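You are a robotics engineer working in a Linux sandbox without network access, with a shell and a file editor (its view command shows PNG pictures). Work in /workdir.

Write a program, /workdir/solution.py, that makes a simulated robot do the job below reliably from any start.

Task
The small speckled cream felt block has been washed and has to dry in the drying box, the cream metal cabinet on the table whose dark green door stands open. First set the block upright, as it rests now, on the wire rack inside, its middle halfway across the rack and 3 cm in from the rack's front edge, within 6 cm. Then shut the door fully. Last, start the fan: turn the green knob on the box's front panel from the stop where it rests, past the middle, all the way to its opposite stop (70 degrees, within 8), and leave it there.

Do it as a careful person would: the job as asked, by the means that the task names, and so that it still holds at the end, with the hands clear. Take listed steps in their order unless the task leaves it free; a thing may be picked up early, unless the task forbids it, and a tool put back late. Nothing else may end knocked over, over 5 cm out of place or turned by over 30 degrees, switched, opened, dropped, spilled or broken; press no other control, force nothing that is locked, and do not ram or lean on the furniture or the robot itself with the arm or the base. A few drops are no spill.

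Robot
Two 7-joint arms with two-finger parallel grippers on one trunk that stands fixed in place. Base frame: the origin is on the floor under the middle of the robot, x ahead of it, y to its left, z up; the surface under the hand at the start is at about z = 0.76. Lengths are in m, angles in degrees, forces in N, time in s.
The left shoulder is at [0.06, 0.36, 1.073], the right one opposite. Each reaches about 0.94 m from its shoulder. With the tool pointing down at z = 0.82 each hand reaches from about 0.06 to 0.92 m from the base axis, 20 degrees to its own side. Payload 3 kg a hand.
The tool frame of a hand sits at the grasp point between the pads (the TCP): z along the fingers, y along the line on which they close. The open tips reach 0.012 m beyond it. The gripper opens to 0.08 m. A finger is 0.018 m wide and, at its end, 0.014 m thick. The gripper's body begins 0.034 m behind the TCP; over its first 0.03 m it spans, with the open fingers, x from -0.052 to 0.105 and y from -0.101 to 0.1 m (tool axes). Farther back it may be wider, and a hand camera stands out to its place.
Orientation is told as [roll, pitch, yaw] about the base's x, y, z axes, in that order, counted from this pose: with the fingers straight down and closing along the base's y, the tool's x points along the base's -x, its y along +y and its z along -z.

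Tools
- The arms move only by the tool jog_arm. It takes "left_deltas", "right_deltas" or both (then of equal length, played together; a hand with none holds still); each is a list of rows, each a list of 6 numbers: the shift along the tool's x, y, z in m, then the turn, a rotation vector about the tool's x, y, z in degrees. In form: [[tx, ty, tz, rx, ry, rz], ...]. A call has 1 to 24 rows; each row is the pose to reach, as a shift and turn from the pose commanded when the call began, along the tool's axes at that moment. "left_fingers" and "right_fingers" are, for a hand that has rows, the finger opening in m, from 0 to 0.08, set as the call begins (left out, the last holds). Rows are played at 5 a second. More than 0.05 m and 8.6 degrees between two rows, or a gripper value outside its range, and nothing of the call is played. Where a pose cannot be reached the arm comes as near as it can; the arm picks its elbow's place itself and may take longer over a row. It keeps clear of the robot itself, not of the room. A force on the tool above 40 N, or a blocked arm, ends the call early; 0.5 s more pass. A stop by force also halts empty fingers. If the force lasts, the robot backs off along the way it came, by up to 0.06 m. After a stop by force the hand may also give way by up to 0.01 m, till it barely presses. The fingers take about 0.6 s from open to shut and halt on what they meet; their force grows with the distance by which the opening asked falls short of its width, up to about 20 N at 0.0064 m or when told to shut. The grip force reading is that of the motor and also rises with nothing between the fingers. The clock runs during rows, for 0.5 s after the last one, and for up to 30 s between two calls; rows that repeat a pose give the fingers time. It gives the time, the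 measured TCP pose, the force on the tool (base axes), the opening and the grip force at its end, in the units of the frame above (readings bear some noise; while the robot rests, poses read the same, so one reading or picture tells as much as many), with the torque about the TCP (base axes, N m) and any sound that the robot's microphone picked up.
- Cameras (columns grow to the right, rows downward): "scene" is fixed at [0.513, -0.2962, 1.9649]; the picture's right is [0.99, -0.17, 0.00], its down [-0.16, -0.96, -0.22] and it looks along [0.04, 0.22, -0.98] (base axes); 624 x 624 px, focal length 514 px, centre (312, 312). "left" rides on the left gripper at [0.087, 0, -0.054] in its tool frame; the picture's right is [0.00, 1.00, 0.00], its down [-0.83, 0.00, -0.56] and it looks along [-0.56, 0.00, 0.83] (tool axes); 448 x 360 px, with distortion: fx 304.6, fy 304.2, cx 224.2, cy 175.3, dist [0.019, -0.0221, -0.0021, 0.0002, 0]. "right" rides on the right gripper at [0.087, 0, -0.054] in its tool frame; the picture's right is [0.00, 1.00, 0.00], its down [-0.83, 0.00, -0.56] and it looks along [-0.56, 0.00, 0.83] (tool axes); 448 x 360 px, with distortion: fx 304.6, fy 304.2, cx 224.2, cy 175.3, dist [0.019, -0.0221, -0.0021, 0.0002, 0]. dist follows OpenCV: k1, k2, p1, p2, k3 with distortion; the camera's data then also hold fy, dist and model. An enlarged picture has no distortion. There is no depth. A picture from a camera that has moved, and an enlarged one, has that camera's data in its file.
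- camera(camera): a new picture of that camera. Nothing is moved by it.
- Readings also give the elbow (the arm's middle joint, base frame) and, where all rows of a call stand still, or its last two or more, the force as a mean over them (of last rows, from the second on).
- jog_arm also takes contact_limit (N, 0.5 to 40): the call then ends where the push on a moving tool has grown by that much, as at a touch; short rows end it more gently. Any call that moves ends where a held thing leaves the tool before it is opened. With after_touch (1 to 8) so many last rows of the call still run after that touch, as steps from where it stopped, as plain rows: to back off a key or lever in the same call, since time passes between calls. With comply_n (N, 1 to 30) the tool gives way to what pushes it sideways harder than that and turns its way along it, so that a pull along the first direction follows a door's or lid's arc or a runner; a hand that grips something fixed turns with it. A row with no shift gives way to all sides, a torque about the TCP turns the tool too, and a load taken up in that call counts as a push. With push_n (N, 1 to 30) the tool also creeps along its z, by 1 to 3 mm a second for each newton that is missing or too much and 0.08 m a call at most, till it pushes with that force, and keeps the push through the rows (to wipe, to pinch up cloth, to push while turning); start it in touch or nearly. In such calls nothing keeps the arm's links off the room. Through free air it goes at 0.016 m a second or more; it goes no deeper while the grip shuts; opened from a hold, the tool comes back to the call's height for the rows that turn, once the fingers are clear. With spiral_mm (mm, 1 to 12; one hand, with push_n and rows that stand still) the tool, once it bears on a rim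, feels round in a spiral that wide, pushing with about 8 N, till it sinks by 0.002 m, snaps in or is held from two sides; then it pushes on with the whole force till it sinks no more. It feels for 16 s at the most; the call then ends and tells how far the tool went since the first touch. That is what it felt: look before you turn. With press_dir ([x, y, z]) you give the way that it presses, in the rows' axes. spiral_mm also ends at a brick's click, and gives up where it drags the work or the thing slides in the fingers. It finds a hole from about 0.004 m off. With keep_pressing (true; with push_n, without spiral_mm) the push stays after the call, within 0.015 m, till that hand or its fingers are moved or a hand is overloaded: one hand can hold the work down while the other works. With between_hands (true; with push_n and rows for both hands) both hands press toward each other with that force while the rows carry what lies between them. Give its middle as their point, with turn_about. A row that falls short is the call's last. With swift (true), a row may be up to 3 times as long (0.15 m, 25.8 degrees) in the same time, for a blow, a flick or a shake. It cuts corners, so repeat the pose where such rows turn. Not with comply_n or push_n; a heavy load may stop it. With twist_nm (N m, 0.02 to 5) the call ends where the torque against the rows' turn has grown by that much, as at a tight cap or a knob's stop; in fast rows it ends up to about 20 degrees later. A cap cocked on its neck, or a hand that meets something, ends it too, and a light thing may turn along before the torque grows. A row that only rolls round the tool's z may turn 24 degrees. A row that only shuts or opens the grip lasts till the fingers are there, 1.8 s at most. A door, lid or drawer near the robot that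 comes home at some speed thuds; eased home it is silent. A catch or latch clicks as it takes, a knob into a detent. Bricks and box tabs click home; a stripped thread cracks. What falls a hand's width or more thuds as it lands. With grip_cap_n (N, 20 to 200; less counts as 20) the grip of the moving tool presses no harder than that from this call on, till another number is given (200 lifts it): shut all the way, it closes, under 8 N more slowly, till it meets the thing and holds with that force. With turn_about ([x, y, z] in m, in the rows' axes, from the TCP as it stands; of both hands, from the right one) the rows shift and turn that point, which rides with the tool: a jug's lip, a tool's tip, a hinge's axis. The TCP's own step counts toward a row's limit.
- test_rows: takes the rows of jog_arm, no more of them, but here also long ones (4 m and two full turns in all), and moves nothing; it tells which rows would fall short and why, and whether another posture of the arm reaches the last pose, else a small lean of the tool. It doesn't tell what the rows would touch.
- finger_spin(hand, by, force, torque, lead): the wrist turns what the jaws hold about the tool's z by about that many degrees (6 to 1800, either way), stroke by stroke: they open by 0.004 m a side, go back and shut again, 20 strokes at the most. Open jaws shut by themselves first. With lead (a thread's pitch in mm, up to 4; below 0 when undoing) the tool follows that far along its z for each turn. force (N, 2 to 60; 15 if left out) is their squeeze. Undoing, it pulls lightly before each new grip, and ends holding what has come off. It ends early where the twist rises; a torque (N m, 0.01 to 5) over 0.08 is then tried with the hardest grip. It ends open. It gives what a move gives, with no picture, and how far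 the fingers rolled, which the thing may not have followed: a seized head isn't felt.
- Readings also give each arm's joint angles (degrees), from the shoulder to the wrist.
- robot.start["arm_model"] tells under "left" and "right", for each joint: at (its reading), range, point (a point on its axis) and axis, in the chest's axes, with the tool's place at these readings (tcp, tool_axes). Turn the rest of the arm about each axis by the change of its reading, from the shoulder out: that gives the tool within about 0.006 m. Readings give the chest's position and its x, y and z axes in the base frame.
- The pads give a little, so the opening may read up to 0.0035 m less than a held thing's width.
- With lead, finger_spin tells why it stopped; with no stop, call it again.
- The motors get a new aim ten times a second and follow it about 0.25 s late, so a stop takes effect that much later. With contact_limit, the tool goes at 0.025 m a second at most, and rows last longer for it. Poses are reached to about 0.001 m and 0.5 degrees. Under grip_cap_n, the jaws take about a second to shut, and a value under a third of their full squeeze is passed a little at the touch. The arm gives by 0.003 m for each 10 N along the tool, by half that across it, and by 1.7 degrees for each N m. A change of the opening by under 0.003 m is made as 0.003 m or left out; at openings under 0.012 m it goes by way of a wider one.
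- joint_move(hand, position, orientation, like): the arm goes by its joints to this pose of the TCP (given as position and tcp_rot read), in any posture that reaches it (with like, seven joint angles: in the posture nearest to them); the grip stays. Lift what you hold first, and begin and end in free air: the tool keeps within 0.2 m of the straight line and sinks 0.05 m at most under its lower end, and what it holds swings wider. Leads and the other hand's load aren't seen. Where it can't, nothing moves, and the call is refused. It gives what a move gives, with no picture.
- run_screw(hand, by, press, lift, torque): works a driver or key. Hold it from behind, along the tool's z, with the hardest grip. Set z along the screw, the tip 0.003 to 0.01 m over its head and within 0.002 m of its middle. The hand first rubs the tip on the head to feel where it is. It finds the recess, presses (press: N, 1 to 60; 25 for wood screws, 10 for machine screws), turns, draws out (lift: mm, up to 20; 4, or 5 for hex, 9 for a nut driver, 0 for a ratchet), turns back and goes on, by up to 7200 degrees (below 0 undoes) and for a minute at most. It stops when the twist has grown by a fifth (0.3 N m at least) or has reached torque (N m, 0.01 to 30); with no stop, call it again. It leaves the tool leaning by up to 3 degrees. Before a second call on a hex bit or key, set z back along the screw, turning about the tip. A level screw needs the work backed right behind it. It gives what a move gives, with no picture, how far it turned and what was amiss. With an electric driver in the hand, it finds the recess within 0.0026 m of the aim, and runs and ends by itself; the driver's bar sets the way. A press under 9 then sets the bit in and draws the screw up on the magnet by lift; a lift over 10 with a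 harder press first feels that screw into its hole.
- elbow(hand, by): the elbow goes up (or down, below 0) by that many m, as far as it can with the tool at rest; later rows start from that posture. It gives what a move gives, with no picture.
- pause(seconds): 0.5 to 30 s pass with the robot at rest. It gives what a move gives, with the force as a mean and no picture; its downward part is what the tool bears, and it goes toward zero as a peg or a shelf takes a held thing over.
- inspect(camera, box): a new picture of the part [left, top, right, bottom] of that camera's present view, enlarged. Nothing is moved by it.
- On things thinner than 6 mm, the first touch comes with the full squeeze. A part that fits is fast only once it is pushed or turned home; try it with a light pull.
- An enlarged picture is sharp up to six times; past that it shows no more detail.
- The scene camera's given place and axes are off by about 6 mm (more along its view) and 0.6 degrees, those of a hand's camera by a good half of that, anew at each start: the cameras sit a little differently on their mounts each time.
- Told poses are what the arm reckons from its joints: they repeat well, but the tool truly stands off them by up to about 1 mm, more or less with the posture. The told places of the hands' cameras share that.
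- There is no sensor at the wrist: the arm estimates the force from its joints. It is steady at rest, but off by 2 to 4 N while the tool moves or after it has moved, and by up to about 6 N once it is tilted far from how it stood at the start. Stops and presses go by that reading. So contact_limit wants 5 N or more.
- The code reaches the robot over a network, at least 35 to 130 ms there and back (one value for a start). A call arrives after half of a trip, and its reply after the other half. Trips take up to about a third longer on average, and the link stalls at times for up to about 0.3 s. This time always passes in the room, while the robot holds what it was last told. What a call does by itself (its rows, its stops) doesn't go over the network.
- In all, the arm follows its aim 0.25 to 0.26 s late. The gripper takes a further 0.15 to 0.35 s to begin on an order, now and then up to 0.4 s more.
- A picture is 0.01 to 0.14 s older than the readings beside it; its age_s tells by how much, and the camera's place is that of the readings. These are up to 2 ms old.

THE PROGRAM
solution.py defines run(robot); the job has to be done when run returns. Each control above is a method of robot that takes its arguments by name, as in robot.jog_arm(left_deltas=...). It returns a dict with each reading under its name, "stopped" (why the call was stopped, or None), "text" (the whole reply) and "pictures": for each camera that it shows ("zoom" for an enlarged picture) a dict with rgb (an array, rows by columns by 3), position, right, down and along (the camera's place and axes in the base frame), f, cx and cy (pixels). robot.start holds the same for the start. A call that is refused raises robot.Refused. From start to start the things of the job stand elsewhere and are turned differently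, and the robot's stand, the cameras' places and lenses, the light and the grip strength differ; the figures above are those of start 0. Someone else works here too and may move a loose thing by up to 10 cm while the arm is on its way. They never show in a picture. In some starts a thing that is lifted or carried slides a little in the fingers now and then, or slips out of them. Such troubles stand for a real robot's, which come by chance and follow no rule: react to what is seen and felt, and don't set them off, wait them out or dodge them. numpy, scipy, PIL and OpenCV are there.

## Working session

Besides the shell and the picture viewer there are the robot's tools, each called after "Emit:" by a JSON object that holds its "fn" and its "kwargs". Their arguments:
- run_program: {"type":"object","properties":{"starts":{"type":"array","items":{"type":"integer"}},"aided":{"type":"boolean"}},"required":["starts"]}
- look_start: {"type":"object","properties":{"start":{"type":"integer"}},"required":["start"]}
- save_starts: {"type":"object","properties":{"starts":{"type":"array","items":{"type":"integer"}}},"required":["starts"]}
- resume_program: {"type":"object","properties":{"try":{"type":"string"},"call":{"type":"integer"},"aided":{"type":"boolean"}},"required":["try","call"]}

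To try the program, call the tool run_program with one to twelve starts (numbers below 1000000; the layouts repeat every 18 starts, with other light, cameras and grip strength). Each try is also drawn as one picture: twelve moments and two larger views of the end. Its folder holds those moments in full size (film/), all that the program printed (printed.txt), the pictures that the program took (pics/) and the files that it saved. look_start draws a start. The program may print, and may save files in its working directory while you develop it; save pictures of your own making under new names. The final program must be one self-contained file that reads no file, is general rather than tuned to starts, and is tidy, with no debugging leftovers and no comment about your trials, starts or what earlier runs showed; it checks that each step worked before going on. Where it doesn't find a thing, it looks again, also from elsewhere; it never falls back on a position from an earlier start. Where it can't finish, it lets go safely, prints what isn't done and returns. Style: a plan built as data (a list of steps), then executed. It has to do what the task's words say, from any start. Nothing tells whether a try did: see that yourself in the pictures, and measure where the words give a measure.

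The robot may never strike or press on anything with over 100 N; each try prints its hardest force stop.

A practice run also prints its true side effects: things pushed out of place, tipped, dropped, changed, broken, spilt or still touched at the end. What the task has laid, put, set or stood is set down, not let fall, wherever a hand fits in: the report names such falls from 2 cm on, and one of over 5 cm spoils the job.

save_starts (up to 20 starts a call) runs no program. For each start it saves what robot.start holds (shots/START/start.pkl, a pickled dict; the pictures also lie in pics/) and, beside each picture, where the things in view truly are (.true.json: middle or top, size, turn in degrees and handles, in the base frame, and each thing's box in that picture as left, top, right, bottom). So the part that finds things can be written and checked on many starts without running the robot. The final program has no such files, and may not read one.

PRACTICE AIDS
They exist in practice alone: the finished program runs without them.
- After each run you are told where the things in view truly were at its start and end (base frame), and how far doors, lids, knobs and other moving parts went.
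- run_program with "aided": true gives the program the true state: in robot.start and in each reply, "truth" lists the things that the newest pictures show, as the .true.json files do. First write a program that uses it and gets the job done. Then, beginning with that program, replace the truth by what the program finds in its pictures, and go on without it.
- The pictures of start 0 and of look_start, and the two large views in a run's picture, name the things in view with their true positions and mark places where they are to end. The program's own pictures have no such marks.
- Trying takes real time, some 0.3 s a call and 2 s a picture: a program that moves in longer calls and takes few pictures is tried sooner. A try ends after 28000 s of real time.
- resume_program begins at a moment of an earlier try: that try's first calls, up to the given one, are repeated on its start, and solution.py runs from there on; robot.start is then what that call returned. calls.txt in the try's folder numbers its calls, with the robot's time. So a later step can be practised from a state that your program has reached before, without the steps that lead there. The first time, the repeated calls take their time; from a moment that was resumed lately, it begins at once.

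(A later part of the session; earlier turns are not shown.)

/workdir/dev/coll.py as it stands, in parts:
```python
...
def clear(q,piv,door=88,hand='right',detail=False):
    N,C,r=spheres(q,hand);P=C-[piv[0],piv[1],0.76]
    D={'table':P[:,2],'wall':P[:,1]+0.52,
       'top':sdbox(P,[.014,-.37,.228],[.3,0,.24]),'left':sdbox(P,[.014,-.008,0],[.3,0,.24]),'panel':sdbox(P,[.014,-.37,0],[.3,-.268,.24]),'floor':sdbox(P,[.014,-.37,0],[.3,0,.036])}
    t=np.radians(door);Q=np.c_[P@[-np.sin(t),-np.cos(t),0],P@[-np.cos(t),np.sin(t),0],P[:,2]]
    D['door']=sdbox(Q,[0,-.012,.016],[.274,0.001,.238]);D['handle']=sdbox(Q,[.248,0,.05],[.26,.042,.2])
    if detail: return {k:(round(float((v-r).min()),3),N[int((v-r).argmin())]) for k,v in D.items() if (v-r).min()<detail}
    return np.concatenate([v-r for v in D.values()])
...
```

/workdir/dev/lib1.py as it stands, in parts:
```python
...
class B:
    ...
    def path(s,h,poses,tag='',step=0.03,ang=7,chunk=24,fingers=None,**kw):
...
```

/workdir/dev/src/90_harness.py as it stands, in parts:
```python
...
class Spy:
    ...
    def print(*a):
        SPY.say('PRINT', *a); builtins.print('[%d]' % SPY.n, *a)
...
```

```bash
cd /workdir; cut -c1-210 runs/008_start0/log.txt; tail -22 runs/008_start3/log.txt | cut -c1-210
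```

```text
  1 park:322<survey_box:337            joi t=3 l [0.421 0.519 1.17 ] [-23 -30  -1 134   0  76 -24] F[0.3, -0.2, -0.7] op 0.0800 
  2 withdraw:315<survey_box:338        jog t=4 r [ 0.442 -0.276  1.09 ] [  6 -29   6 144   3  64  10] F[-0.2, 0.0, -0.4] op 0.0800 
  3 survey_box:339                     camera {'camera': 'scene'}
  4 travel:328<survey_box:344          joi t=5 r [ 0.596 -0.252  1.09 ] [ 11  -9   2 133  -6  38  16] F[0.1, 1.3, -1.2] op 0.0800 
  5 survey_box:345                     camera {'camera': 'right'}
  6 travel:328<survey_box:344          joi t=7 r [ 0.596 -0.212  1.12 ] [ 14   0   1 112   0  69 -25] F[0.7, -1.5, -1.3] op 0.0800 
  7 survey_box:345                     camera {'camera': 'right'}
  8 find_block:352                     camera {'camera': 'scene'}
      block [0.393, 0.249, 0.774] -85.0 0 [0.05, 0.04, 0.028] local [-0.503  0.331  0.014]
  9 find_block:352                     inspect {'camera': 'scene', 'box': [98, 155, 306, 363]}
 10 travel:328<take_from_above:396     joi t=10 r [0.393 0.249 1.09 ] [60 26  2 79 -1 75 57] F[0.4, 0.7, 0.1] op 0.0800 
 11 take_from_above:403<carry:418      jog t=11 r [0.392 0.25  0.977] [59 31  3 89 -2 60 57] F[0.1, -0.2, 1.0] op 0.0800 
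 12 see_block:362<take_from_above:404  camera {'camera': 'right'}
      block [0.393, 0.249, 0.774] -85.0 0 [0.05, 0.04, 0.028] local [-0.503  0.331  0.014]
 13 take_from_above:403<carry:418      jog t=13 r [0.394 0.249 0.877] [60 38  1 92 -1 49 57] F[-0.8, 0.8, -0.5] op 0.0800 
 14 see_block:362<take_from_above:404  camera {'camera': 'right'}
      block [0.393, 0.249, 0.774] -85.0 0 [0.05, 0.04, 0.028] local [-0.503  0.331  0.014]
 15 take_from_above:403<carry:418      jog t=14 r [0.393 0.249 0.827] [60 43  1 92 -1 45 57] F[0.4, 0.5, -0.6] op 0.0800 
 16 see_block:362<take_from_above:404  camera {'camera': 'right'}
      block [0.393, 0.249, 0.774] -85.0 0 [0.05, 0.04, 0.028] local [-0.503  0.331  0.014]
 17 take_from_above:409<carry:418      jog t=15 r [0.393 0.248 0.817] [60 44  1 92 -1 44 57] F[0.2, 0.2, -0.2] op 0.0800 
 18 take_from_above:410<carry:418      jog t=17 r [0.393 0.249 0.777] [61 49  1 90 -2 41 57] F[1.6, 0.6, 1.1] op 0.0800 
 19 close_on_block:389<take_from_above:413 jog t=19 r [0.393 0.249 0.777] [61 49  1 90 -2 41 57] F[1.7, 0.7, 1.1] op 0.0496 
 20 carry:422<stage_block:450          jog t=20 r [0.393 0.249 0.8  ] [60 46  1 91 -1 43 57] F[-0.2, 0.6, -0.9] op 0.0496 
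 21 carry:425<stage_block:450          jog t=21 r [0.459 0.159 0.801] [ 52  40   0 102   0  38  50] F[0.1, 1.0, 0.6] op 0.0496 
 22 carry:425<stage_block:450          jog t=23 r [0.527 0.067 0.801] [ 43  37  -1 108   1  35  42] F[0.6, -0.1, -0.6] op 0.0396 ['stopped in row 5 (right hand): the held thing left the tool; the comma']
      PRINT Could not bring the block to the front of the box: the block has slipped out of the fingers.
 23 withdraw:315<find_block:351        jog t=25 r [0.527 0.067 1.09 ] [43 14  0 98  0 68 43] F[0.6, -0.3, -0.3] op 0.0000 
 24 withdraw:317<find_block:351        jog t=27 r [0.527 0.067 1.09 ] [43 14  0 97  0 68 43] F[0.2, -0.5, 0.1] op 0.0800 
 25 find_block:352                     camera {'camera': 'scene'}
      block [0.518, 0.068, 0.774] -94.0 0 [0.05, 0.04, 0.028] local [-0.378  0.15   0.014]
 26 find_block:352                     inspect {'camera': 'scene', 'box': [146, 218, 354, 426]}
 27 travel:328<take_from_above:396     joi t=28 r [0.518 0.068 1.09 ] [43 13  0 99  0 68 47] F[1.0, 0.7, 0.0] op 0.0800 
 28 take_from_above:403<carry:418      jog t=29 r [0.518 0.068 0.977] [ 43  19   0 107   0  54  47] F[0.4, 0.1, 1.4] op 0.0800 
 29 see_block:362<take_from_above:404  camera {'camera': 'right'}
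      block [0.518, 0.068, 0.774] -94.0 0 [0.05, 0.04, 0.028] local [-0.378  0.15   0.014]
 30 take_from_above:403<carry:418      jog t=30 r [0.519 0.068 0.877] [ 42  28   0 110   0  42  47] F[-0.2, 0.8, 0.2] op 0.0800 
 31 see_block:362<take_from_above:404  camera {'camera': 'right'}
      block [0.518, 0.068, 0.774] -94.0 0 [0.05, 0.04, 0.028] local [-0.378  0.15   0.014]
 32 take_from_above:403<carry:418      jog t=32 r [0.518 0.068 0.826] [ 42  33   1 110   0  37  48] F[-0.2, 0.5, 1.2] op 0.0800 
 33 see_block:362<take_from_above:404  camera {'camera': 'right'}
      block [0.518, 0.068, 0.774] -94.0 0 [0.05, 0.04, 0.028] local [-0.378  0.15   0.014]
 34 take_from_above:409<carry:418      jog t=32 r [0.518 0.068 0.818] [ 43  34   0 110  -1  36  47] F[0.7, 0.0, 0.4] op 0.0800 
 35 take_from_above:410<carry:418      jog t=35 r [0.518 0.067 0.777] [ 43  39   0 108  -1  32  48] F[0.2, 0.4, 0.8] op 0.0800 
 36 close_on_block:389<take_from_above:413 jog t=37 r [0.518 0.067 0.777] [ 42  39   0 108  -1  32  48] F[0.1, -0.1, 0.7] op 0.0496 
 37 carry:422<stage_block:450          jog t=38 r [0.518 0.068 0.801] [ 43  36   0 109  -1  35  48] F[-0.4, 0.3, -1.1] op 0.0496 
 38 carry:425<stage_block:450          jog t=39 r [0.526 0.069 0.801] [ 41  37   1 108  -1  35  44] F[-1.1, -0.3, -0.3] op 0.0496 
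 39 carry:425<stage_block:450          jog t=40 r [ 0.526 -0.048  0.801] [ 33  28   1 124  -1  27  34] F[0.7, 0.6, -0.1] op 0.0496 
 40 carry:425<stage_block:450          jog t=42 r [ 0.526 -0.165  0.8  ] [ 23  23   0 136   0  22  22] F[0.4, 0.5, 0.1] op 0.0496 
 41 carry:425<stage_block:450          jog t=44 r [ 0.526 -0.282  0.802] [ 12  19  -2 142   1  19   8] F[-0.3, 0.9, -0.5] op 0.0396 ['stopped in row 5 (right hand): the held thing left the tool; the comma']
      PRINT Could not bring the block to the front of the box: the block has slipped out of the fingers.
 42 withdraw:315<find_block:351        jog t=46 r [ 0.526 -0.282  1.09 ] [ 12 -14  -2 131  -1  63  10] F[0.0, -0.3, -0.7] op 0.0000 
 43 withdraw:317<find_block:351        jog t=47 r [ 0.526 -0.282  1.09 ] [ 12 -14  -2 131  -1  63  10] F[-0.2, -0.2, -0.6] op 0.0796 
 44 find_block:352                     camera {'camera': 'scene'}
      block [0.527, -0.247, 0.774] -90.0 0 [0.05, 0.04, 0.028] local [-0.369 -0.165  0.014]
 45 find_block:352                     inspect {'camera': 'scene', 'box': [164, 265, 372, 473]}
 46 travel:328<take_from_above:396     joi t=48 r [ 0.527 -0.247  1.09 ] [ 13 -12   0 130   0  63  14] F[0.3, -0.7, 0.2] op 0.0796 
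 47 take_from_above:403<carry:418      jog t=50 r [ 0.527 -0.247  0.977] [ 13  -4   0 138   0  46  14] F[0.0, 0.5, 0.7] op 0.0796 
 48 see_block:362<take_from_above:404  camera {'camera': 'right'}
      block [0.527, -0.247, 0.774] -90.0 0 [0.05, 0.04, 0.028] local [-0.369 -0.165  0.014]
 49 take_from_above:403<carry:418      jog t=51 r [ 0.528 -0.247  0.878] [ 13   8   1 141   0  30  14] F[0.2, 0.5, -0.1] op 0.0796 
 50 see_block:362<take_from_above:404  camera {'camera': 'right'}
      block [0.527, -0.247, 0.774] -90.0 0 [0.05, 0.04, 0.028] local [-0.369 -0.165  0.014]
 51 take_from_above:403<carry:418      jog t=52 r [ 0.527 -0.247  0.827] [ 13  16   1 141   0  23  14] F[-0.3, 0.9, 0.6] op 0.0796 
 52 see_block:362<take_from_above:404  camera {'camera': 'right'}
      block [0.527, -0.247, 0.774] -90.0 0 [0.05, 0.04, 0.028] local [-0.369 -0.165  0.014]
 53 take_from_above:409<carry:418      jog t=53 r [ 0.526 -0.247  0.816] [ 13  17   1 141   0  22  14] F[0.4, 1.3, 0.5] op 0.0796 
 54 take_from_above:410<carry:418      jog t=55 r [ 0.527 -0.247  0.778] [ 13  24   0 139   0  17  14] F[0.8, 1.5, 0.3] op 0.0796 
 55 close_on_block:389<take_from_above:413 jog t=57 r [ 0.527 -0.247  0.778] [ 13  24   0 139   0  17  14] F[0.9, 1.4, 0.2] op 0.0496 
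 56 carry:422<stage_block:450          jog t=58 r [ 0.527 -0.246  0.8  ] [ 13  20   1 140   0  19  14] F[0.6, 1.2, -0.4] op 0.0496 
 57 carry:425<stage_block:450          jog t=59 r [ 0.625 -0.258  0.801] [  9  30   1 121  -1  28   6] F[-0.8, 0.2, -0.3] op 0.0496 
 58 carry:425<stage_block:450          jog t=60 r [ 0.723 -0.27   0.801] [ 6 42  2 98 -2 40 -1] F[0.0, 0.5, -0.3] op 0.0496 
 59 carry:425<stage_block:450          jog t=62 r [ 0.822 -0.28   0.802] [ 4 60  3 65 -3 55 -8] F[-0.3, 0.2, -0.5] op 0.0496 
 60 carry:427<stage_block:450          jog t=64 r [ 0.821 -0.282  0.778] [ 4 62  2 64 -3 54 -8] F[0.2, -0.4, 1.3] op 0.0496 ['stopped in row 4 (right hand): the force on the tool changed by as muc']
 61 carry:428<stage_block:450          jog t=65 r [ 0.821 -0.282  0.778] [ 4 62  2 64 -3 54 -8] F[0.2, 0.0, 0.6] op 0.0796 
 62 carry:429<stage_block:450          jog t=66 r [ 0.821 -0.282  0.866] [ 4 54  3 67 -2 60 -8] F[-0.5, 1.2, -0.2] op 0.0796 
 63 see_block:362<carry:430            camera {'camera': 'right'}
      block [0.82, -0.282, 0.774] -75.0 0 [0.05, 0.04, 0.028] local [-0.076 -0.2    0.014]
 64 withdraw:315<travel:327            jog t=69 r [ 0.821 -0.283  1.09 ] [ 4 48  3 42 -2 89 -8] F[-0.8, 0.1, -1.7] op 0.0796 
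 65 travel:328<load_block:493          joi t=73 r [ 0.721 -0.302  1.09 ] [   4   20    2   89    0   71 -155] F[1.2, 0.7, -1.4] op 0.0796 
 66 load_block:494                     joi t=76 r [ 0.764 -0.297  0.84 ] [ -10   44    6  101  -78  -10 -121] F[-1.7, 2.1, -0.8] op 0.0796 
 67 see_block:362<load_block:497       camera {'camera': 'right'}
      block [0.82, -0.282, 0.774] -75.0 0 [0.05, 0.04, 0.028] local [-0.076 -0.2    0.014]
 68 load_block:501                     jog t=77 r [ 0.775 -0.294  0.825] [ -10   48    7   98  -78   -9 -122] F[-1.0, 2.5, -1.0] op 0.0796 
 69 load_block:504                     jog t=80 r [ 0.812 -0.284  0.778] [ -14   60   14   86  -73   -4 -131] F[-1.9, 2.3, 0.1] op 0.0796 
 70 close_on_block:389<load_block:506  jog t=82 r [ 0.812 -0.284  0.778] [ -14   60   14   86  -73   -4 -131] F[-1.7, 2.3, -0.1] op 0.0496 
 71 load_block:507                     jog t=83 r [ 0.847 -0.214  0.8  ] [ -12   63   23   79  -67    7 -139] F[-1.1, 2.3, -0.4] op 0.0496 
 72 load_block:508                     jog t=85 r [ 0.845 -0.214  0.83 ] [ -14   59   25   82  -66    8 -140] F[-0.7, 2.7, -0.7] op 0.0496 
 73 load_block:509                     camera {'camera': 'right'}
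 74 load_block:510                     jog t=90 r [ 0.95  -0.214  0.832] [  -5   87   40   33  -48   29 -174] F[-1.7, 2.9, -0.9] op 0.0496 
 75 load_block:512                     jog t=91 r [ 0.949 -0.211  0.82 ] [  -2   90   38   28  -42   29 -179] F[-0.7, 0.9, 3.2] op 0.0496 ['stopped in row 4 (right hand): the force on the tool changed by as muc
 76 load_block:514                     jog t=93 r [ 0.949 -0.211  0.82 ] [  -2   90   38   28  -42   29 -179] F[-0.6, 1.7, -0.6] op 0.0796 
 77 load_block:516                     jog t=94 r [ 0.916 -0.225  0.834] [ -13   73   34   60  -56   19 -160] F[-0.7, 3.1, -0.1] op 0.0796 
 78 see_block:362<load_block:517       camera {'camera': 'right'}
      block [0.957, -0.208, 0.816] -75.0 0 [0.05, 0.04, 0.028] local [ 0.061 -0.126  0.056]
 79 leave_box:462<withdraw:313         jog t=96 r [ 0.776 -0.282  0.851] [ -16   45   15  101  -73   -4 -129] F[-1.3, 2.5, -0.3] op 0.0796 
 80 leave_box:463<withdraw:313         joi t=99 r [ 0.721 -0.302  1.08 ] [   4   20    2   90    0   70 -155] F[0.1, 0.4, -0.7] op 0.0796 
 81 travel:328<shut_door:531           joi t=103 r [ 0.596 -0.212  1.12 ] [ 16   0  -1 112   0  68 -25] F[1.3, -0.8, -1.3] op 0.0796 
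 82 shut_door:532                      camera {'camera': 'right'}
 83 travel:328<shut_door:533           joi t=107 r [ 0.675 -0.051  1.09 ] [ 34  25  -9  81   4  74 112] F[-0.2, -0.5, 0.2] op 0.0796 
 84 shut_door:534                      jog t=109 r [ 0.675 -0.051  1.09 ] [ 34  25  -9  81   4  74 112] F[0.1, -0.5, 0.2] op 0.0000 
 85 shut_door:536                      jog t=114 r [ 0.675 -0.05   0.985] [ 33  29  -8  90   5  61 112] F[0.6, -0.7, 0.6] op 0.0000 
 86 shut_door:539                      jog t=119 r [ 0.852 -0.298  0.986] [  7  36  -4  93 -20  16  30] F[-0.9, 2.2, -0.5] op 0.0000 
 87 shut_door:540                      jog t=121 r [ 0.87  -0.301  0.984] [  3  39   1  89 -18  14  22] F[-1.7, 2.3, -0.7] op 0.0000 ['heard: click']
 88 shut_door:541                      jog t=123 r [ 0.882 -0.302  0.984] [  1  41   3  86 -17  14  19] F[-2.5, 2.1, -0.4] op 0.0000 ['stopped in row 6 (right hand): the force on the tool changed by as muc']
 89 shut_door:544                      jog t=125 r [ 0.731 -0.303  1.03 ] [  4  14  -2 124 -22   3  24] F[-0.2, 1.5, -2.1] op 0.0800 
 90 shut_door:545                      camera {'camera': 'right'}
 91 withdraw:315<travel:327            jog t=126 r [ 0.732 -0.303  1.091] [  0   8   4 121 -14  11  17] F[-1.9, 1.7, -2.1] op 0.0800 
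 92 travel:328<turn_knob:569           joi t=127 r [ 0.726 -0.342  1.09 ] [  2   8   0 117  -2  25   3] F[0.2, 1.0, -0.8] op 0.0800 
 93 turn_knob:570                      joi t=130 r [ 0.673 -0.451  0.815] [ 26  40 -27 114 -72  39  24] F[1.6, -0.3, -0.8] op 0.0800 ['stops so far: 1, the hardest at 40 N', 'stopped (right hand): the force on 
      PRINT Could not turn the knob to its far stop: the right hand has fallen short.
 94 withdraw:315<travel:327            jog t=132 r [ 0.672 -0.449  1.09 ] [ 29   7 -27 117 -64  57  -4] F[1.4, 0.2, -2.8] op 0.0800 ['stops so far: 1, the hardest at 40 N']
 95 travel:328<turn_knob:569           joi t=134 r [ 0.726 -0.342  1.09 ] [  3   8  -1 117  -1  26   3] F[-1.5, 2.1, -1.8] op 0.0800 ['stops so far: 1, the hardest at 40 N']
 96 turn_knob:570                      joi t=137 r [ 0.673 -0.45   0.816] [ 26  40 -27 114 -72  40  24] F[0.8, 0.4, -2.0] op 0.0800 ['stops so far: 2, the hardest at 40 N', 'stopped (right hand): the force on t
      PRINT Could not turn the knob to its far stop: the right hand has fallen short.
 97 withdraw:315<travel:327            jog t=139 r [ 0.672 -0.45   1.09 ] [ 29   7 -27 117 -65  57  -4] F[0.7, -0.7, -3.5] op 0.0800 ['stops so far: 2, the hardest at 40 N']
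 98 travel:328<turn_knob:569           joi t=141 r [ 0.726 -0.342  1.09 ] [  4   8  -3 117  -1  26   2] F[-2.4, 1.8, -1.0] op 0.0800 ['stops so far: 2, the hardest at 40 N']
 99 turn_knob:570                      joi t=144 r [ 0.683 -0.459  0.821] [ 30  42 -30 113 -80  41  22] F[7.2, 9.5, 16.2] op 0.0800 ['stops so far: 3, the hardest at 131 N', 'stopped (right hand): the force on 
      PRINT Could not turn the knob to its far stop: the right hand has fallen short.
100 withdraw:315<travel:327            jog t=146 r [ 0.678 -0.445  1.09 ] [ 36   8 -33 119 -76  56  -4] F[1.2, 0.4, -2.8] op 0.0800 ['stops so far: 3, the hardest at 131 N']
      PRINT Could not turn the knob to its far stop: the right hand has fallen short.
      PRINT Not done: turn the knob to its far stop; take the hands clear.
 54 shut_door:539                      jog t=92 r [ 0.702 -0.349  0.984] [ -2  14  -2 127 -42   3  46] F[-0.7, -1.0, 1.1] op 0.0000 
 55 shut_door:540                      jog t=94 r [ 0.72  -0.351  0.986] [ -7  17   3 124 -38   0  37] F[-0.2, -0.9, 2.6] op 0.0000 ['heard: click']
 56 shut_door:541                      jog t=96 r [ 0.732 -0.351  0.986] [-10  19   6 123 -37  -1  33] F[-1.7, 0.0, 2.2] op 0.0000 ['stopped in row 6 (right hand): the force on the tool changed by as muc']
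 57 shut_door:544                      jog t=99 r [ 0.583 -0.353  1.029] [ -2  -9   2 154  -3  -5   4] F[-1.7, -1.3, 1.3] op 0.0801 
 58 shut_door:545                      camera {'camera': 'right'}
 59 withdraw:315<travel:327            jog t=100 r [ 0.583 -0.353  1.089] [  1 -17   0 151  -2   6   2] F[-0.5, -2.3, 2.1] op 0.0801 
 60 travel:328<turn_knob:569           joi t=102 r [ 0.577 -0.392  1.09 ] [ -3 -17   0 145   5  22  -8] F[-0.7, -1.0, 2.7] op 0.0801 
 61 turn_knob:570                      joi t=104 r [ 0.466 -0.47   0.801] [ 27  23 -26 143 -67  46  20] F[-3.3, 0.9, 6.7] op 0.0801 ['stops so far: 1, the hardest at 40 N', 'stopped (right hand): the force on t
      PRINT Could not turn the knob to its far stop: the right hand has fallen short.
 62 withdraw:315<travel:327            jog t=107 r [ 0.465 -0.469  1.09 ] [ 30 -21 -22 142 -59  82 -11] F[-1.5, 0.3, 3.4] op 0.0801 ['stops so far: 1, the hardest at 40 N']
 63 travel:328<turn_knob:569           joi t=110 r [ 0.576 -0.392  1.09 ] [ -3 -17  -1 145   4  22  -7] F[-1.4, -1.3, 3.1] op 0.0801 ['stops so far: 1, the hardest at 40 N']
 64 turn_knob:570                      joi t=113 r [ 0.465 -0.469  0.802] [ 27  23 -26 143 -67  47  20] F[-1.1, 0.2, 5.4] op 0.0801 ['stops so far: 2, the hardest at 40 N', 'stopped (right hand): the force on t
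      PRINT Could not turn the knob to its far stop: the right hand has fallen short.
 65 withdraw:315<travel:327            jog t=115 r [ 0.463 -0.47   1.09 ] [ 30 -21 -22 143 -59  82 -11] F[-0.4, -2.5, 3.0] op 0.0801 ['stops so far: 2, the hardest at 40 N']
 66 travel:328<turn_knob:569           joi t=118 r [ 0.576 -0.392  1.09 ] [ -4 -17   0 145   4  22  -7] F[-0.2, -0.9, 1.6] op 0.0801 ['stops so far: 2, the hardest at 40 N']
 67 turn_knob:570                      joi t=120 r [ 0.465 -0.47   0.802] [ 27  23 -26 143 -67  46  20] F[0.2, -2.9, 3.6] op 0.0801 ['stops so far: 3, the hardest at 54 N', 'stopped (right hand): the force on t
      PRINT Could not turn the knob to its far stop: the right hand has fallen short.
 68 withdraw:315<travel:327            jog t=123 r [ 0.464 -0.468  1.089] [ 29 -21 -21 143 -59  81 -10] F[-0.9, -0.7, 3.1] op 0.0801 ['stops so far: 3, the hardest at 54 N']
 69 travel:328<turn_knob:569           joi t=125 r [ 0.576 -0.392  1.09 ] [ -3 -17   0 146   5  22  -8] F[-1.7, -0.9, 1.0] op 0.0801 ['stops so far: 3, the hardest at 54 N']
 70 turn_knob:570                      joi t=128 r [ 0.465 -0.469  0.802] [ 27  23 -26 143 -67  46  20] F[-3.8, 0.4, 6.4] op 0.0801 ['stops so far: 4, the hardest at 54 N', 'stopped (right hand): the force on t
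      PRINT Could not turn the knob to its far stop: the right hand has fallen short.
      PRINT Not done: turn the knob to its far stop; take the hands clear.
```

View /workdir/runs/008_start0/film.png

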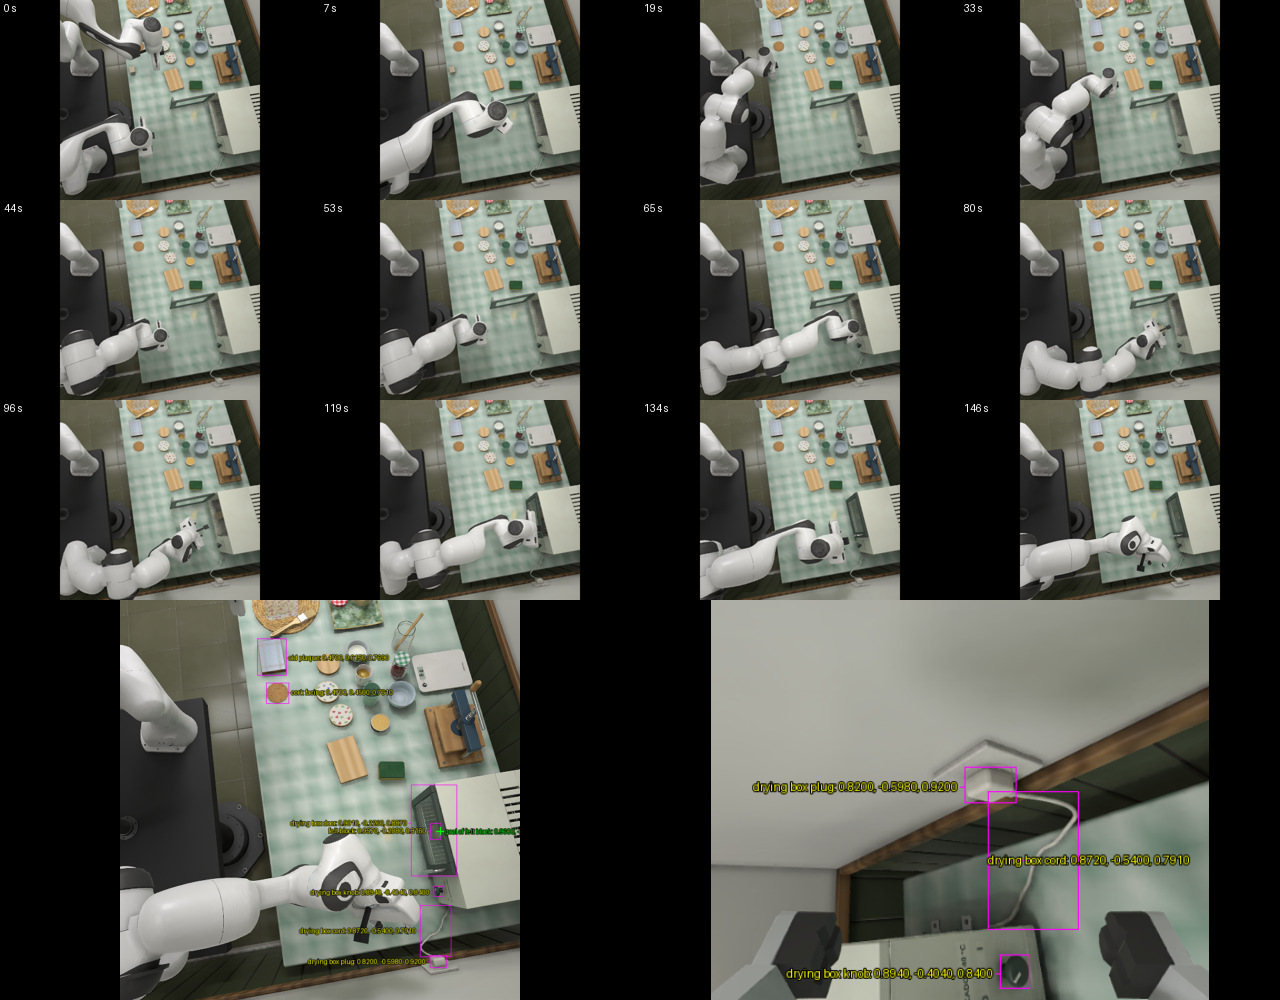

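```bash
cd /workdir; python3 - <<'E'
import sys; sys.path.insert(0,'dev')
from coll import *
print(clear(np.array([30,42,-30,113,-80,41,22.]),(0.896,-0.082),0,detail=0.03))
print(clear(np.array([27,23,-26,143,-67,46,20.]),(0.746,-0.132),0,detail=0.03))
E
sed -n '/^ 6[0-9] /,$p' runs/008_start13/log.txt | cut -c1-200; sed -n '/^ 7[0-9] /,/^ 9[0-9] /p' runs/008_start4/log.txt | cut -c1-200; grep -h -B3 -A6 "slipped" runs/008_start{4,13}/log.txt | cut -c1-180
```

```text
{'table': (0.005, 'hand')}
{'table': (0.011, 'hand')}
 60 carry:427<stage_block:450          jog t=67 r [ 0.722 -0.581  0.793] [-20  47   1  90  -1  42 -33] F[1.2, 0.8, 1.2] op 0.0389 ['stopped in row 2 (right hand): the force on the tool changed by as m
 61 carry:428<stage_block:450          jog t=69 r [ 0.722 -0.582  0.793] [-20  47   1  90  -1  42 -33] F[1.4, 0.6, 0.8] op 0.0799 
 62 carry:429<stage_block:450          jog t=71 r [ 0.72  -0.582  0.867] [-20  40   1  92  -1  49 -33] F[0.2, 1.3, 0.8] op 0.0799 
 63 see_block:362<carry:430            camera {'camera': 'right'}
      block [0.722, -0.582, 0.774] -165.0 0 [0.05, 0.04, 0.028] local [-0.074 -0.2    0.014]
 64 withdraw:315<travel:327            jog t=73 r [ 0.72  -0.582  1.09 ] [-20  27   1  78   0  75 -33] F[1.0, 0.3, 0.4] op 0.0799 
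 65 travel:328<load_block:493          joi t=78 r [ 0.621 -0.602  1.09 ] [ -28   10    5  103   -1   67 -183] F[0.9, 0.3, 0.7] op 0.0799 
 66 load_block:494                     joi t=80 r [ 0.665 -0.597  0.84 ] [ -80   57   50  116  -62    5 -186] F[0.6, 0.4, -0.7] op 0.0799 
 67 see_block:362<load_block:497       camera {'camera': 'right'}
      block [0.722, -0.582, 0.774] -165.0 0 [0.05, 0.04, 0.028] local [-0.074 -0.2    0.014]
 68 load_block:501                     jog t=81 r [ 0.678 -0.595  0.826] [ -76   58   48  113  -63    4 -185] F[0.2, -0.3, 0.4] op 0.0799 
 69 load_block:504                     jog t=84 r [ 0.714 -0.583  0.778] [ -67   65   42  103  -64    2 -183] F[1.3, -0.4, -0.1] op 0.0799 
 70 close_on_block:389<load_block:506  jog t=85 r [ 0.715 -0.584  0.777] [ -67   66   43  103  -64    2 -184] F[1.5, -0.5, -0.4] op 0.0393 
 71 load_block:507                     jog t=88 r [ 0.746 -0.515  0.8  ] [ -56   60   37  102  -65    0 -171] F[0.1, -0.7, 0.3] op 0.0386 
 72 load_block:508                     jog t=90 r [ 0.746 -0.513  0.832] [ -58   56   41  105  -64    3 -172] F[1.3, -2.1, 0.2] op 0.0386 
 73 load_block:509                     camera {'camera': 'right'}
 74 load_block:510                     jog t=92 r [ 0.774 -0.514  0.831] [ -57   60   42   99  -62    6 -175] F[0.1, -1.0, 0.1] op 0.0386 ['stopped in row 3 (right hand): the force on the tool changed
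      PRINT Could not set the block on the rack: the block has met something on its way in.
 75 withdraw:310<find_block:351        jog t=94 r [ 0.773 -0.513  0.8  ] [ -54   63   39   97  -64    3 -173] F[0.3, -0.5, -0.1] op 0.0386 ['stopped in row 6 (right hand): the force on the tool change
 76 withdraw:311<find_block:351        jog t=96 r [ 0.774 -0.514  0.801] [ -55   64   40   97  -63    4 -175] F[0.2, -0.1, 0.4] op 0.0797 
 77 leave_box:462<withdraw:313         jog t=98 r [ 0.676 -0.58   0.85 ] [ -77   54   49  116  -63    4 -182] F[1.5, -0.5, -0.9] op 0.0797 
 78 leave_box:463<withdraw:313         joi t=100 r [ 0.621 -0.602  1.08 ] [ -24   11    0  103    0   66 -183] F[0.4, 0.4, 0.9] op 0.0797 
 79 find_block:352                     camera {'camera': 'scene'}
      block [0.78, -0.512, 0.774] -164.0 0 [0.05, 0.04, 0.028] local [-0.016 -0.13   0.014]
 80 find_block:352                     inspect {'camera': 'scene', 'box': [248, 46, 456, 254]}
 81 travel:328<load_block:493          joi t=102 r [ 0.621 -0.602  1.089] [ -24   10    0  102    0   68 -183] F[1.0, 1.1, 0.2] op 0.0797 
 82 load_block:494                     joi t=104 r [ 0.724 -0.528  0.84 ] [ -65   56   45  109  -63    3 -176] F[0.2, -1.3, 0.6] op 0.0797 
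 83 see_block:362<load_block:497       camera {'camera': 'right'}
      block [0.78, -0.512, 0.774] -164.0 0 [0.05, 0.04, 0.028] local [-0.016 -0.13   0.014]
 84 load_block:501                     jog t=105 r [ 0.736 -0.525  0.825] [ -62   58   43  106  -64    3 -176] F[0.2, 0.8, 0.3] op 0.0797 
 85 load_block:504                     jog t=108 r [ 0.772 -0.515  0.778] [ -55   67   40   95  -63    3 -177] F[0.4, 0.3, 0.8] op 0.0797 
 86 close_on_block:389<load_block:506  jog t=110 r [ 0.772 -0.515  0.778] [ -54   67   40   95  -63    3 -177] F[0.3, 0.3, 1.0] op 0.0393 
 87 load_block:507                     jog t=112 r [ 0.746 -0.514  0.8  ] [ -56   60   37  103  -65    0 -171] F[0.5, -0.5, 0.0] op 0.0400 
 88 load_block:508                     jog t=113 r [ 0.746 -0.514  0.831] [ -58   56   41  105  -64    2 -172] F[0.1, -0.5, -0.5] op 0.0386 
 89 load_block:509                     camera {'camera': 'right'}
 90 load_block:510                     jog t=116 r [ 0.785 -0.514  0.83 ] [ -56   62   44   97  -61    7 -176] F[0.9, 0.0, 0.6] op 0.0386 ['stopped in row 3 (right hand): the force on the tool changed
      PRINT Could not set the block on the rack: the block has met something on its way in.
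 91 withdraw:310<find_block:351        jog t=118 r [ 0.785 -0.514  0.802] [ -54   65   41   95  -62    5 -176] F[0.6, 0.3, 1.2] op 0.0386 ['stopped in row 5 (right hand): the force on the tool changed
 92 withdraw:311<find_block:351        jog t=120 r [ 0.785 -0.514  0.802] [ -54   65   42   95  -62    6 -176] F[0.4, 0.9, 1.0] op 0.0799 
 93 leave_box:462<withdraw:313         jog t=122 r [ 0.676 -0.582  0.849] [ -78   56   50  116  -63    4 -183] F[0.1, -1.0, 0.0] op 0.0799 
 94 leave_box:463<withdraw:313         joi t=124 r [ 0.621 -0.602  1.08 ] [ -23   10    0  104    0   66 -183] F[1.0, 1.3, 0.9] op 0.0799 
 95 find_block:352                     camera {'camera': 'scene'}
      block [0.778, -0.517, 0.774] -165.0 0 [0.05, 0.04, 0.028] local [-0.018 -0.135  0.014]
 96 find_block:352                     inspect {'camera': 'scene', 'box': [227, 79, 435, 287]}
 97 travel:328<load_block:493          joi t=126 r [ 0.621 -0.602  1.09 ] [ -23   10    0  103    0   67 -184] F[0.7, 0.8, 0.5] op 0.0799 
 98 load_block:494                     joi t=128 r [ 0.722 -0.533  0.84 ] [ -64   55   44  110  -63    3 -175] F[0.4, -0.3, -0.5] op 0.0799 
 99 see_block:362<load_block:497       camera {'camera': 'right'}
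      block [0.778, -0.517, 0.774] -165.0 0 [0.05, 0.04, 0.028] local [-0.018 -0.135  0.014]
100 load_block:501                     jog t=129 r [ 0.733 -0.528  0.825] [ -61   57   41  106  -64    1 -174] F[0.4, 0.0, -0.2] op 0.0799 
101 load_block:504                     jog t=132 r [ 0.77  -0.519  0.778] [ -54   66   39   95  -64    3 -176] F[0.9, -0.4, 0.7] op 0.0799 
102 close_on_block:389<load_block:506  jog t=134 r [ 0.77  -0.518  0.778] [ -54   66   39   96  -64    3 -176] F[0.2, -1.0, 0.0] op 0.0393 
103 load_block:507                     jog t=136 r [ 0.747 -0.515  0.801] [ -56   60   37  102  -66    0 -171] F[1.9, 0.8, -0.4] op 0.0393 
104 load_block:508                     jog t=137 r [ 0.746 -0.513  0.83 ] [ -59   57   41  105  -64    3 -172] F[2.0, 0.2, -0.7] op 0.0393 
105 load_block:509                     camera {'camera': 'right'}
106 load_block:510                     jog t=142 r [ 0.85  -0.514  0.832] [ -51   72   49   80  -56   16 -185] F[-0.3, -0.6, -1.2] op 0.0393 
107 load_block:512                     jog t=144 r [ 0.85  -0.515  0.82 ] [ -50   73   48   79  -56   16 -186] F[0.4, 0.1, -0.1] op 0.0393 ['stopped in row 5 (right hand): the force on the tool change
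108 load_block:514                     jog t=145 r [ 0.85  -0.515  0.82 ] [ -50   73   48   79  -56   16 -186] F[0.4, 0.1, -0.2] op 0.0794 
109 load_block:516                     jog t=146 r [ 0.814 -0.521  0.835] [ -55   67   47   90  -58   12 -182] F[0.7, 0.1, -0.4] op 0.0794 
110 see_block:362<load_block:517       camera {'camera': 'right'}
      block [0.858, -0.514, 0.816] -165.0 0 [0.05, 0.04, 0.028] local [ 0.062 -0.132  0.056]
111 leave_box:462<withdraw:313         jog t=149 r [ 0.676 -0.582  0.85 ] [ -77   54   49  116  -63    4 -183] F[1.9, -0.1, -1.1] op 0.0794 
112 leave_box:463<withdraw:313         joi t=151 r [ 0.621 -0.602  1.081] [ -24   10    1  104    0   66 -183] F[1.0, -0.4, 1.8] op 0.0794 
113 travel:328<shut_door:531           joi t=155 r [ 0.496 -0.512  1.12 ] [-20 -17   1 130   0  67 -59] F[0.6, 1.8, 0.0] op 0.0794 
114 shut_door:532                      camera {'camera': 'right'}
115 travel:328<shut_door:533           joi t=159 r [ 0.575 -0.351  1.09 ] [ -3  -6   3 123   1  63  88] F[0.9, 0.9, 0.8] op 0.0794 
116 shut_door:534                      jog t=161 r [ 0.575 -0.351  1.09 ] [ -3  -6   3 123   1  63  88] F[0.9, 0.9, 1.0] op 0.0000 
117 shut_door:536                      jog t=166 r [ 0.575 -0.351  0.985] [ -2   1   4 131   0  48  89] F[0.7, 0.3, 1.6] op 0.0000 
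118 shut_door:539                      jog t=171 r [ 0.753 -0.598  0.985] [-38  28  20 109  -2   9 -14] F[-0.8, -0.6, 0.1] op 0.0000 
119 shut_door:540                      jog t=173 r [ 0.77  -0.601  0.985] [-43  32  26 106  -1   8 -21] F[0.3, -0.5, -0.4] op 0.0000 ['heard: click']
120 shut_door:541                      jog t=175 r [ 0.782 -0.603  0.985] [-45  34  29 103  -1   9 -24] F[-1.1, -0.3, 0.4] op 0.0000 ['stopped in row 7 (right hand): the force on the tool changed by a
121 shut_door:544                      jog t=177 r [ 0.632 -0.602  1.029] [-94  17  72 133  14   5 -42] F[0.9, -0.4, -0.2] op 0.0799 
122 shut_door:545                      camera {'camera': 'right'}
123 withdraw:315<travel:327            jog t=178 r [ 0.632 -0.602  1.091] [-114   11   92  130   19   14  -43] F[0.2, -0.1, -1.1] op 0.0799 
124 travel:328<turn_knob:569           joi t=182 r [ 0.626 -0.642  1.09 ] [-31   3   3 120  26  32 -47] F[0.3, -0.8, -0.1] op 0.0799 
125 turn_knob:570                      joi t=185 r [ 0.673 -0.704  0.84 ] [-48  46  10 110 135  67  12] F[-2.4, -1.6, -2.0] op 0.0799 
126 turn_knob:572                      camera {'camera': 'right'}
127 read_knob:562<turn_knob:573        jog t=186 r [ 0.733 -0.705  0.84 ] [-44  51  11  98 137  60  14] F[-2.5, -2.3, -3.8] op 0.0799 
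128 read_knob:563<turn_knob:573        camera {'camera': 'right'}
      knob -35.0
129 turn_knob:577                      jog t=188 r [ 0.763 -0.703  0.84 ] [-38  54   7  92 140  59  -8] F[-1.2, -2.6, -3.0] op 0.0498 
130 turn_knob:578                      jog t=190 r [ 0.783 -0.704  0.841] [-37  56   7  87 139  57  -7] F[-1.3, -1.7, -3.0] op 0.0498 
131 turn_knob:580                      jog t=191 r [ 0.783 -0.703  0.84 ] [-37  56   7  87 139  57  -7] F[-2.2, 1.1, -2.0] op 0.0314 
132 turn_knob:583                      jog t=195 r [ 0.783 -0.704  0.841] [-45  58  17  86 135  53  39] F[-4.4, 3.3, 0.5] op 0.0314 
133 turn_knob:584                      jog t=197 r [ 0.783 -0.704  0.841] [-45  58  17  86 135  53  39] F[-1.8, -1.0, -2.2] op 0.0503 
134 turn_knob:577                      jog t=199 r [ 0.763 -0.705  0.838] [-40  54  10  91 138  58   0] F[-1.8, -0.7, -2.8] op 0.0503 
135 turn_knob:578                      jog t=200 r [ 0.783 -0.704  0.841] [-39  56  10  87 139  56   1] F[-1.2, -0.6, -2.5] op 0.0503 
136 turn_knob:580                      jog t=202 r [ 0.783 -0.703  0.84 ] [-39  57  10  87 138  56   1] F[-1.5, 2.3, -2.3] op 0.0314 
137 turn_knob:583                      jog t=205 r [ 0.783 -0.704  0.84 ] [-42  57  14  86 136  54  22] F[0.0, -1.3, -2.5] op 0.0314 ['stopped in row 10 (right hand): the torque grew by the amount ask
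138 turn_knob:584                      jog t=206 r [ 0.783 -0.704  0.84 ] [-42  57  14  86 136  54  22] F[-0.2, -1.9, -2.5] op 0.0503 
139 read_knob:562<turn_knob:585        jog t=207 r [ 0.732 -0.704  0.84 ] [-46  51  13  98 136  60  13] F[-0.4, -1.2, -1.3] op 0.0503 
140 read_knob:563<turn_knob:585        camera {'camera': 'right'}
      knob 34.9
141 <lambda>:571<clear_hands:591       jog t=208 r [ 0.674 -0.703  0.84 ] [-50  46  12 110 134  66  11] F[-0.1, -1.6, -1.9] op 0.0503 
      PRINT The block is on the rack, the door is shut and the knob is at its far stop.
 70 see_block:362<load_block:497       camera {'camera': 'right'}
      block [0.821, -0.281, 0.774] 105.0 0 [0.05, 0.04, 0.028] local [-0.075 -0.199  0.014]
 71 load_block:501                     jog t=82 r [ 0.776 -0.293  0.825] [ -12   48    8   97  -81   -8 -119] F[-1.3, -1.4, 0.9] op 0.0797 
 72 load_block:504                     jog t=85 r [ 0.813 -0.282  0.778] [ -16   60   16   86  -75   -2 -131] F[-2.0, 0.4, 2.3] op 0.0797 
 73 close_on_block:389<load_block:506  jog t=86 r [ 0.813 -0.283  0.778] [ -16   60   16   86  -75   -2 -131] F[-1.8, -0.3, 1.0] op 0.0496 
 74 load_block:507                     jog t=88 r [ 0.846 -0.214  0.8  ] [ -13   64   24   79  -68    7 -138] F[-1.9, -1.4, 1.2] op 0.0489 
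 75 load_block:508                     jog t=89 r [ 0.846 -0.213  0.831] [ -14   60   25   82  -67    8 -139] F[-2.1, -2.7, 1.3] op 0.0489 
 76 load_block:509                     camera {'camera': 'right'}
 77 load_block:510                     jog t=92 r [ 0.882 -0.213  0.832] [ -15   67   31   72  -61   14 -150] F[-2.0, -0.7, 3.1] op 0.0489 ['stopped in row 3 (right hand): the force on the tool change
      PRINT Could not set the block on the rack: the block has met something on its way in.
 78 withdraw:310<find_block:351        jog t=93 r [ 0.881 -0.213  0.82 ] [ -14   68   30   71  -62   14 -149] F[-4.4, 1.0, 2.4] op 0.0489 ['stopped in row 3 (right hand): the force on the tool changed
 79 withdraw:311<find_block:351        jog t=95 r [ 0.881 -0.213  0.819] [ -14   68   30   71  -62   14 -149] F[-0.7, 0.7, 1.8] op 0.0799 
 80 leave_box:462<withdraw:313         jog t=97 r [ 0.777 -0.283  0.849] [ -16   46   15  100  -76   -5 -126] F[-1.7, -0.8, 1.3] op 0.0799 
 81 leave_box:463<withdraw:313         joi t=100 r [ 0.721 -0.302  1.08 ] [   4   20    1   90    0   70 -154] F[-1.1, 0.7, 0.3] op 0.0799 
 82 find_block:352                     camera {'camera': 'scene'}
      block [0.881, -0.213, 0.774] 101.0 0 [0.05, 0.04, 0.028] local [-0.015 -0.131  0.014]
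 83 find_block:352                     inspect {'camera': 'scene', 'box': [79, 340, 287, 548]}
 84 travel:328<load_block:493          joi t=102 r [ 0.721 -0.302  1.09 ] [   4   20    1   89    0   71 -154] F[-1.1, 1.9, 1.3] op 0.0799 
 85 load_block:494                     joi t=104 r [ 0.824 -0.225  0.84 ] [ -11   53   19   88  -72    5 -126] F[-1.2, -1.0, -0.1] op 0.0799 
 86 see_block:362<load_block:497       camera {'camera': 'right'}
      block [0.881, -0.213, 0.774] 101.0 0 [0.05, 0.04, 0.028] local [-0.015 -0.131  0.014]
 87 load_block:501                     jog t=105 r [ 0.836 -0.22   0.825] [ -11   57   20   84  -70    7 -128] F[-1.6, 1.0, 0.5] op 0.0799 
 88 load_block:504                     jog t=108 r [ 0.873 -0.216  0.778] [ -10   70   23   69  -65   10 -138] F[-0.5, 0.9, 1.2] op 0.0799 
 89 close_on_block:389<load_block:506  jog t=110 r [ 0.873 -0.215  0.777] [ -10   70   23   69  -66   10 -138] F[0.5, 1.0, 1.7] op 0.0497 
 90 load_block:507                     jog t=111 r [ 0.846 -0.214  0.801] [ -12   63   23   79  -68    6 -138] F[-2.3, 1.2, 2.0] op 0.0497 
 21 carry:425<relay_block:435          jog t=20 l [0.543 0.244 0.801] [ 11  22   2 137  -2  21  15] F[0.8, 1.2, -1.1] op 0.0490 
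 22 carry:425<relay_block:435          jog t=22 l [0.52  0.142 0.801] [ 22  23   3 135  -3  22  28] F[0.8, -0.6, 0.1] op 0.0490 
 23 carry:425<relay_block:435          jog t=24 l [0.496 0.037 0.801] [ 32  27   4 128  -4  26  40] F[2.0, -1.3, 1.1] op 0.0398 ['stopped in row 5 (left hand): the held thing left 
      PRINT Could not bring the block within the right arm's reach: the block has slipped out of the fingers.
 24 withdraw:315<find_block:351        jog t=26 l [0.496 0.037 1.09 ] [ 30  -2   7 117   0  64  36] F[0.2, -0.7, 1.1] op 0.0000 
 25 withdraw:317<find_block:351        jog t=27 l [0.496 0.037 1.09 ] [ 30  -2   7 117   0  65  36] F[-0.2, -0.5, 1.3] op 0.0798 
 26 find_block:352                     camera {'camera': 'scene'}
      block [0.498, 0.053, 0.774] 89.0 0 [0.05, 0.04, 0.028] local [-0.398  0.135  0.014]
 27 find_block:352                     inspect {'camera': 'scene', 'box': [225, 232, 433, 440]}
 28 park:322<travel:326                joi t=30 l [0.42 0.52 1.17] [-23 -30  -1 134   0  76 -24] F[2.0, -2.0, 1.2] op 0.0798 
--
 40 carry:425<stage_block:450          jog t=42 r [0.525 0.068 0.802] [ 42  37   1 108  -1  34  43] F[-2.3, 0.7, 1.4] op 0.0497 
 41 carry:425<stage_block:450          jog t=44 r [ 0.526 -0.049  0.802] [ 34  28   0 124   0  27  33] F[-1.4, -0.7, 0.3] op 0.0497 
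 42 carry:425<stage_block:450          jog t=45 r [ 0.526 -0.15   0.801] [ 25  23   0 135   2  22  23] F[-0.2, -0.6, 1.1] op 0.0318 ['stopped in row 5 (right hand): the held thing 
      PRINT Could not bring the block to the front of the box: the block has slipped out of the fingers.
 43 withdraw:315<find_block:351        jog t=48 r [ 0.526 -0.151  1.09 ] [ 24  -7   0 124   0  63  24] F[2.5, 0.2, -0.4] op 0.0000 
 44 withdraw:317<find_block:351        jog t=49 r [ 0.526 -0.151  1.09 ] [ 24  -7   0 124   0  63  24] F[1.9, 0.0, -0.8] op 0.0798 
 45 find_block:352                     camera {'camera': 'scene'}
      block [0.527, -0.092, 0.774] 90.0 0 [0.05, 0.04, 0.028] local [-0.369 -0.01   0.014]
 46 find_block:352                     inspect {'camera': 'scene', 'box': [238, 185, 446, 393]}
 47 travel:328<take_from_above:396     joi t=50 r [ 0.527 -0.091  1.09 ] [ 27  -2   3 118   0  64  30] F[-1.4, 0.6, 0.0] op 0.0798 
--
 22 carry:425<stage_block:450          jog t=24 r [ 0.426 -0.349  0.801] [  8   9  -5 161   4  10  -2] F[1.7, 0.4, 1.0] op 0.0395 
 23 carry:425<stage_block:450          jog t=26 r [ 0.426 -0.465  0.801] [ -6  10  -8 159   6  11 -20] F[0.9, 0.9, 0.8] op 0.0395 
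 24 carry:425<stage_block:450          jog t=28 r [ 0.426 -0.56   0.801] [-19  14  -8 152   9  14 -35] F[1.8, 0.9, 1.3] op 0.0000 ['stopped in row 5 (right hand): the held thing le
      PRINT Could not bring the block to the front of the box: the block has slipped out of the fingers.
 25 withdraw:315<find_block:351        jog t=30 r [ 0.426 -0.56   1.09 ] [-17 -24 -11 140  -5  64 -25] F[1.6, 1.5, 2.0] op 0.0000 
 26 withdraw:317<find_block:351        jog t=32 r [ 0.426 -0.56   1.09 ] [-17 -24 -11 140  -5  64 -25] F[1.7, 1.4, 2.1] op 0.0799 
 27 find_block:352                     camera {'camera': 'scene'}
      block [0.427, -0.505, 0.774] -180.0 0 [0.05, 0.04, 0.028] local [-0.369 -0.123  0.014]
 28 find_block:352                     inspect {'camera': 'scene', 'box': [271, 214, 479, 422]}
 29 travel:328<take_from_above:396     joi t=33 r [ 0.427 -0.505  1.09 ] [-22 -28   0 144   0  64 -21] F[-0.1, 1.0, 1.4] op 0.0799 
--
 40 carry:425<stage_block:450          jog t=44 r [ 0.427 -0.582  0.802] [-28  15  -2 150   2  15 -32] F[1.5, 0.7, 2.0] op 0.0393 
 41 carry:425<stage_block:450          jog t=46 r [ 0.525 -0.582  0.801] [-25  24  -1 134   0  23 -30] F[1.0, 0.6, 1.8] op 0.0393 
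 42 carry:425<stage_block:450          jog t=47 r [ 0.623 -0.582  0.801] [-22  34   1 114  -1  32 -31] F[0.9, 1.6, 0.9] op 0.0300 ['stopped in row 4 (right hand): the held thing le
      PRINT Could not bring the block to the front of the box: the block has slipped out of the fingers.
 43 withdraw:315<find_block:351        jog t=50 r [ 0.623 -0.582  1.09 ] [-22   9   1 104   0  67 -32] F[1.8, 0.6, 2.0] op 0.0000 
 44 withdraw:317<find_block:351        jog t=51 r [ 0.623 -0.582  1.09 ] [-22   9   1 104   0  67 -32] F[1.4, 0.6, 2.4] op 0.0799 
 45 find_block:352                     camera {'camera': 'scene'}
      block [0.583, -0.583, 0.774] -172.0 0 [0.05, 0.04, 0.028] local [-0.213 -0.201  0.014]
 46 find_block:352                     inspect {'camera': 'scene', 'box': [354, 137, 562, 345]}
 47 travel:328<take_from_above:396     joi t=52 r [ 0.584 -0.583  1.09 ] [-23   3   0 112   0  65 -31] F[1.4, 0.4, 1.4] op 0.0799 
```

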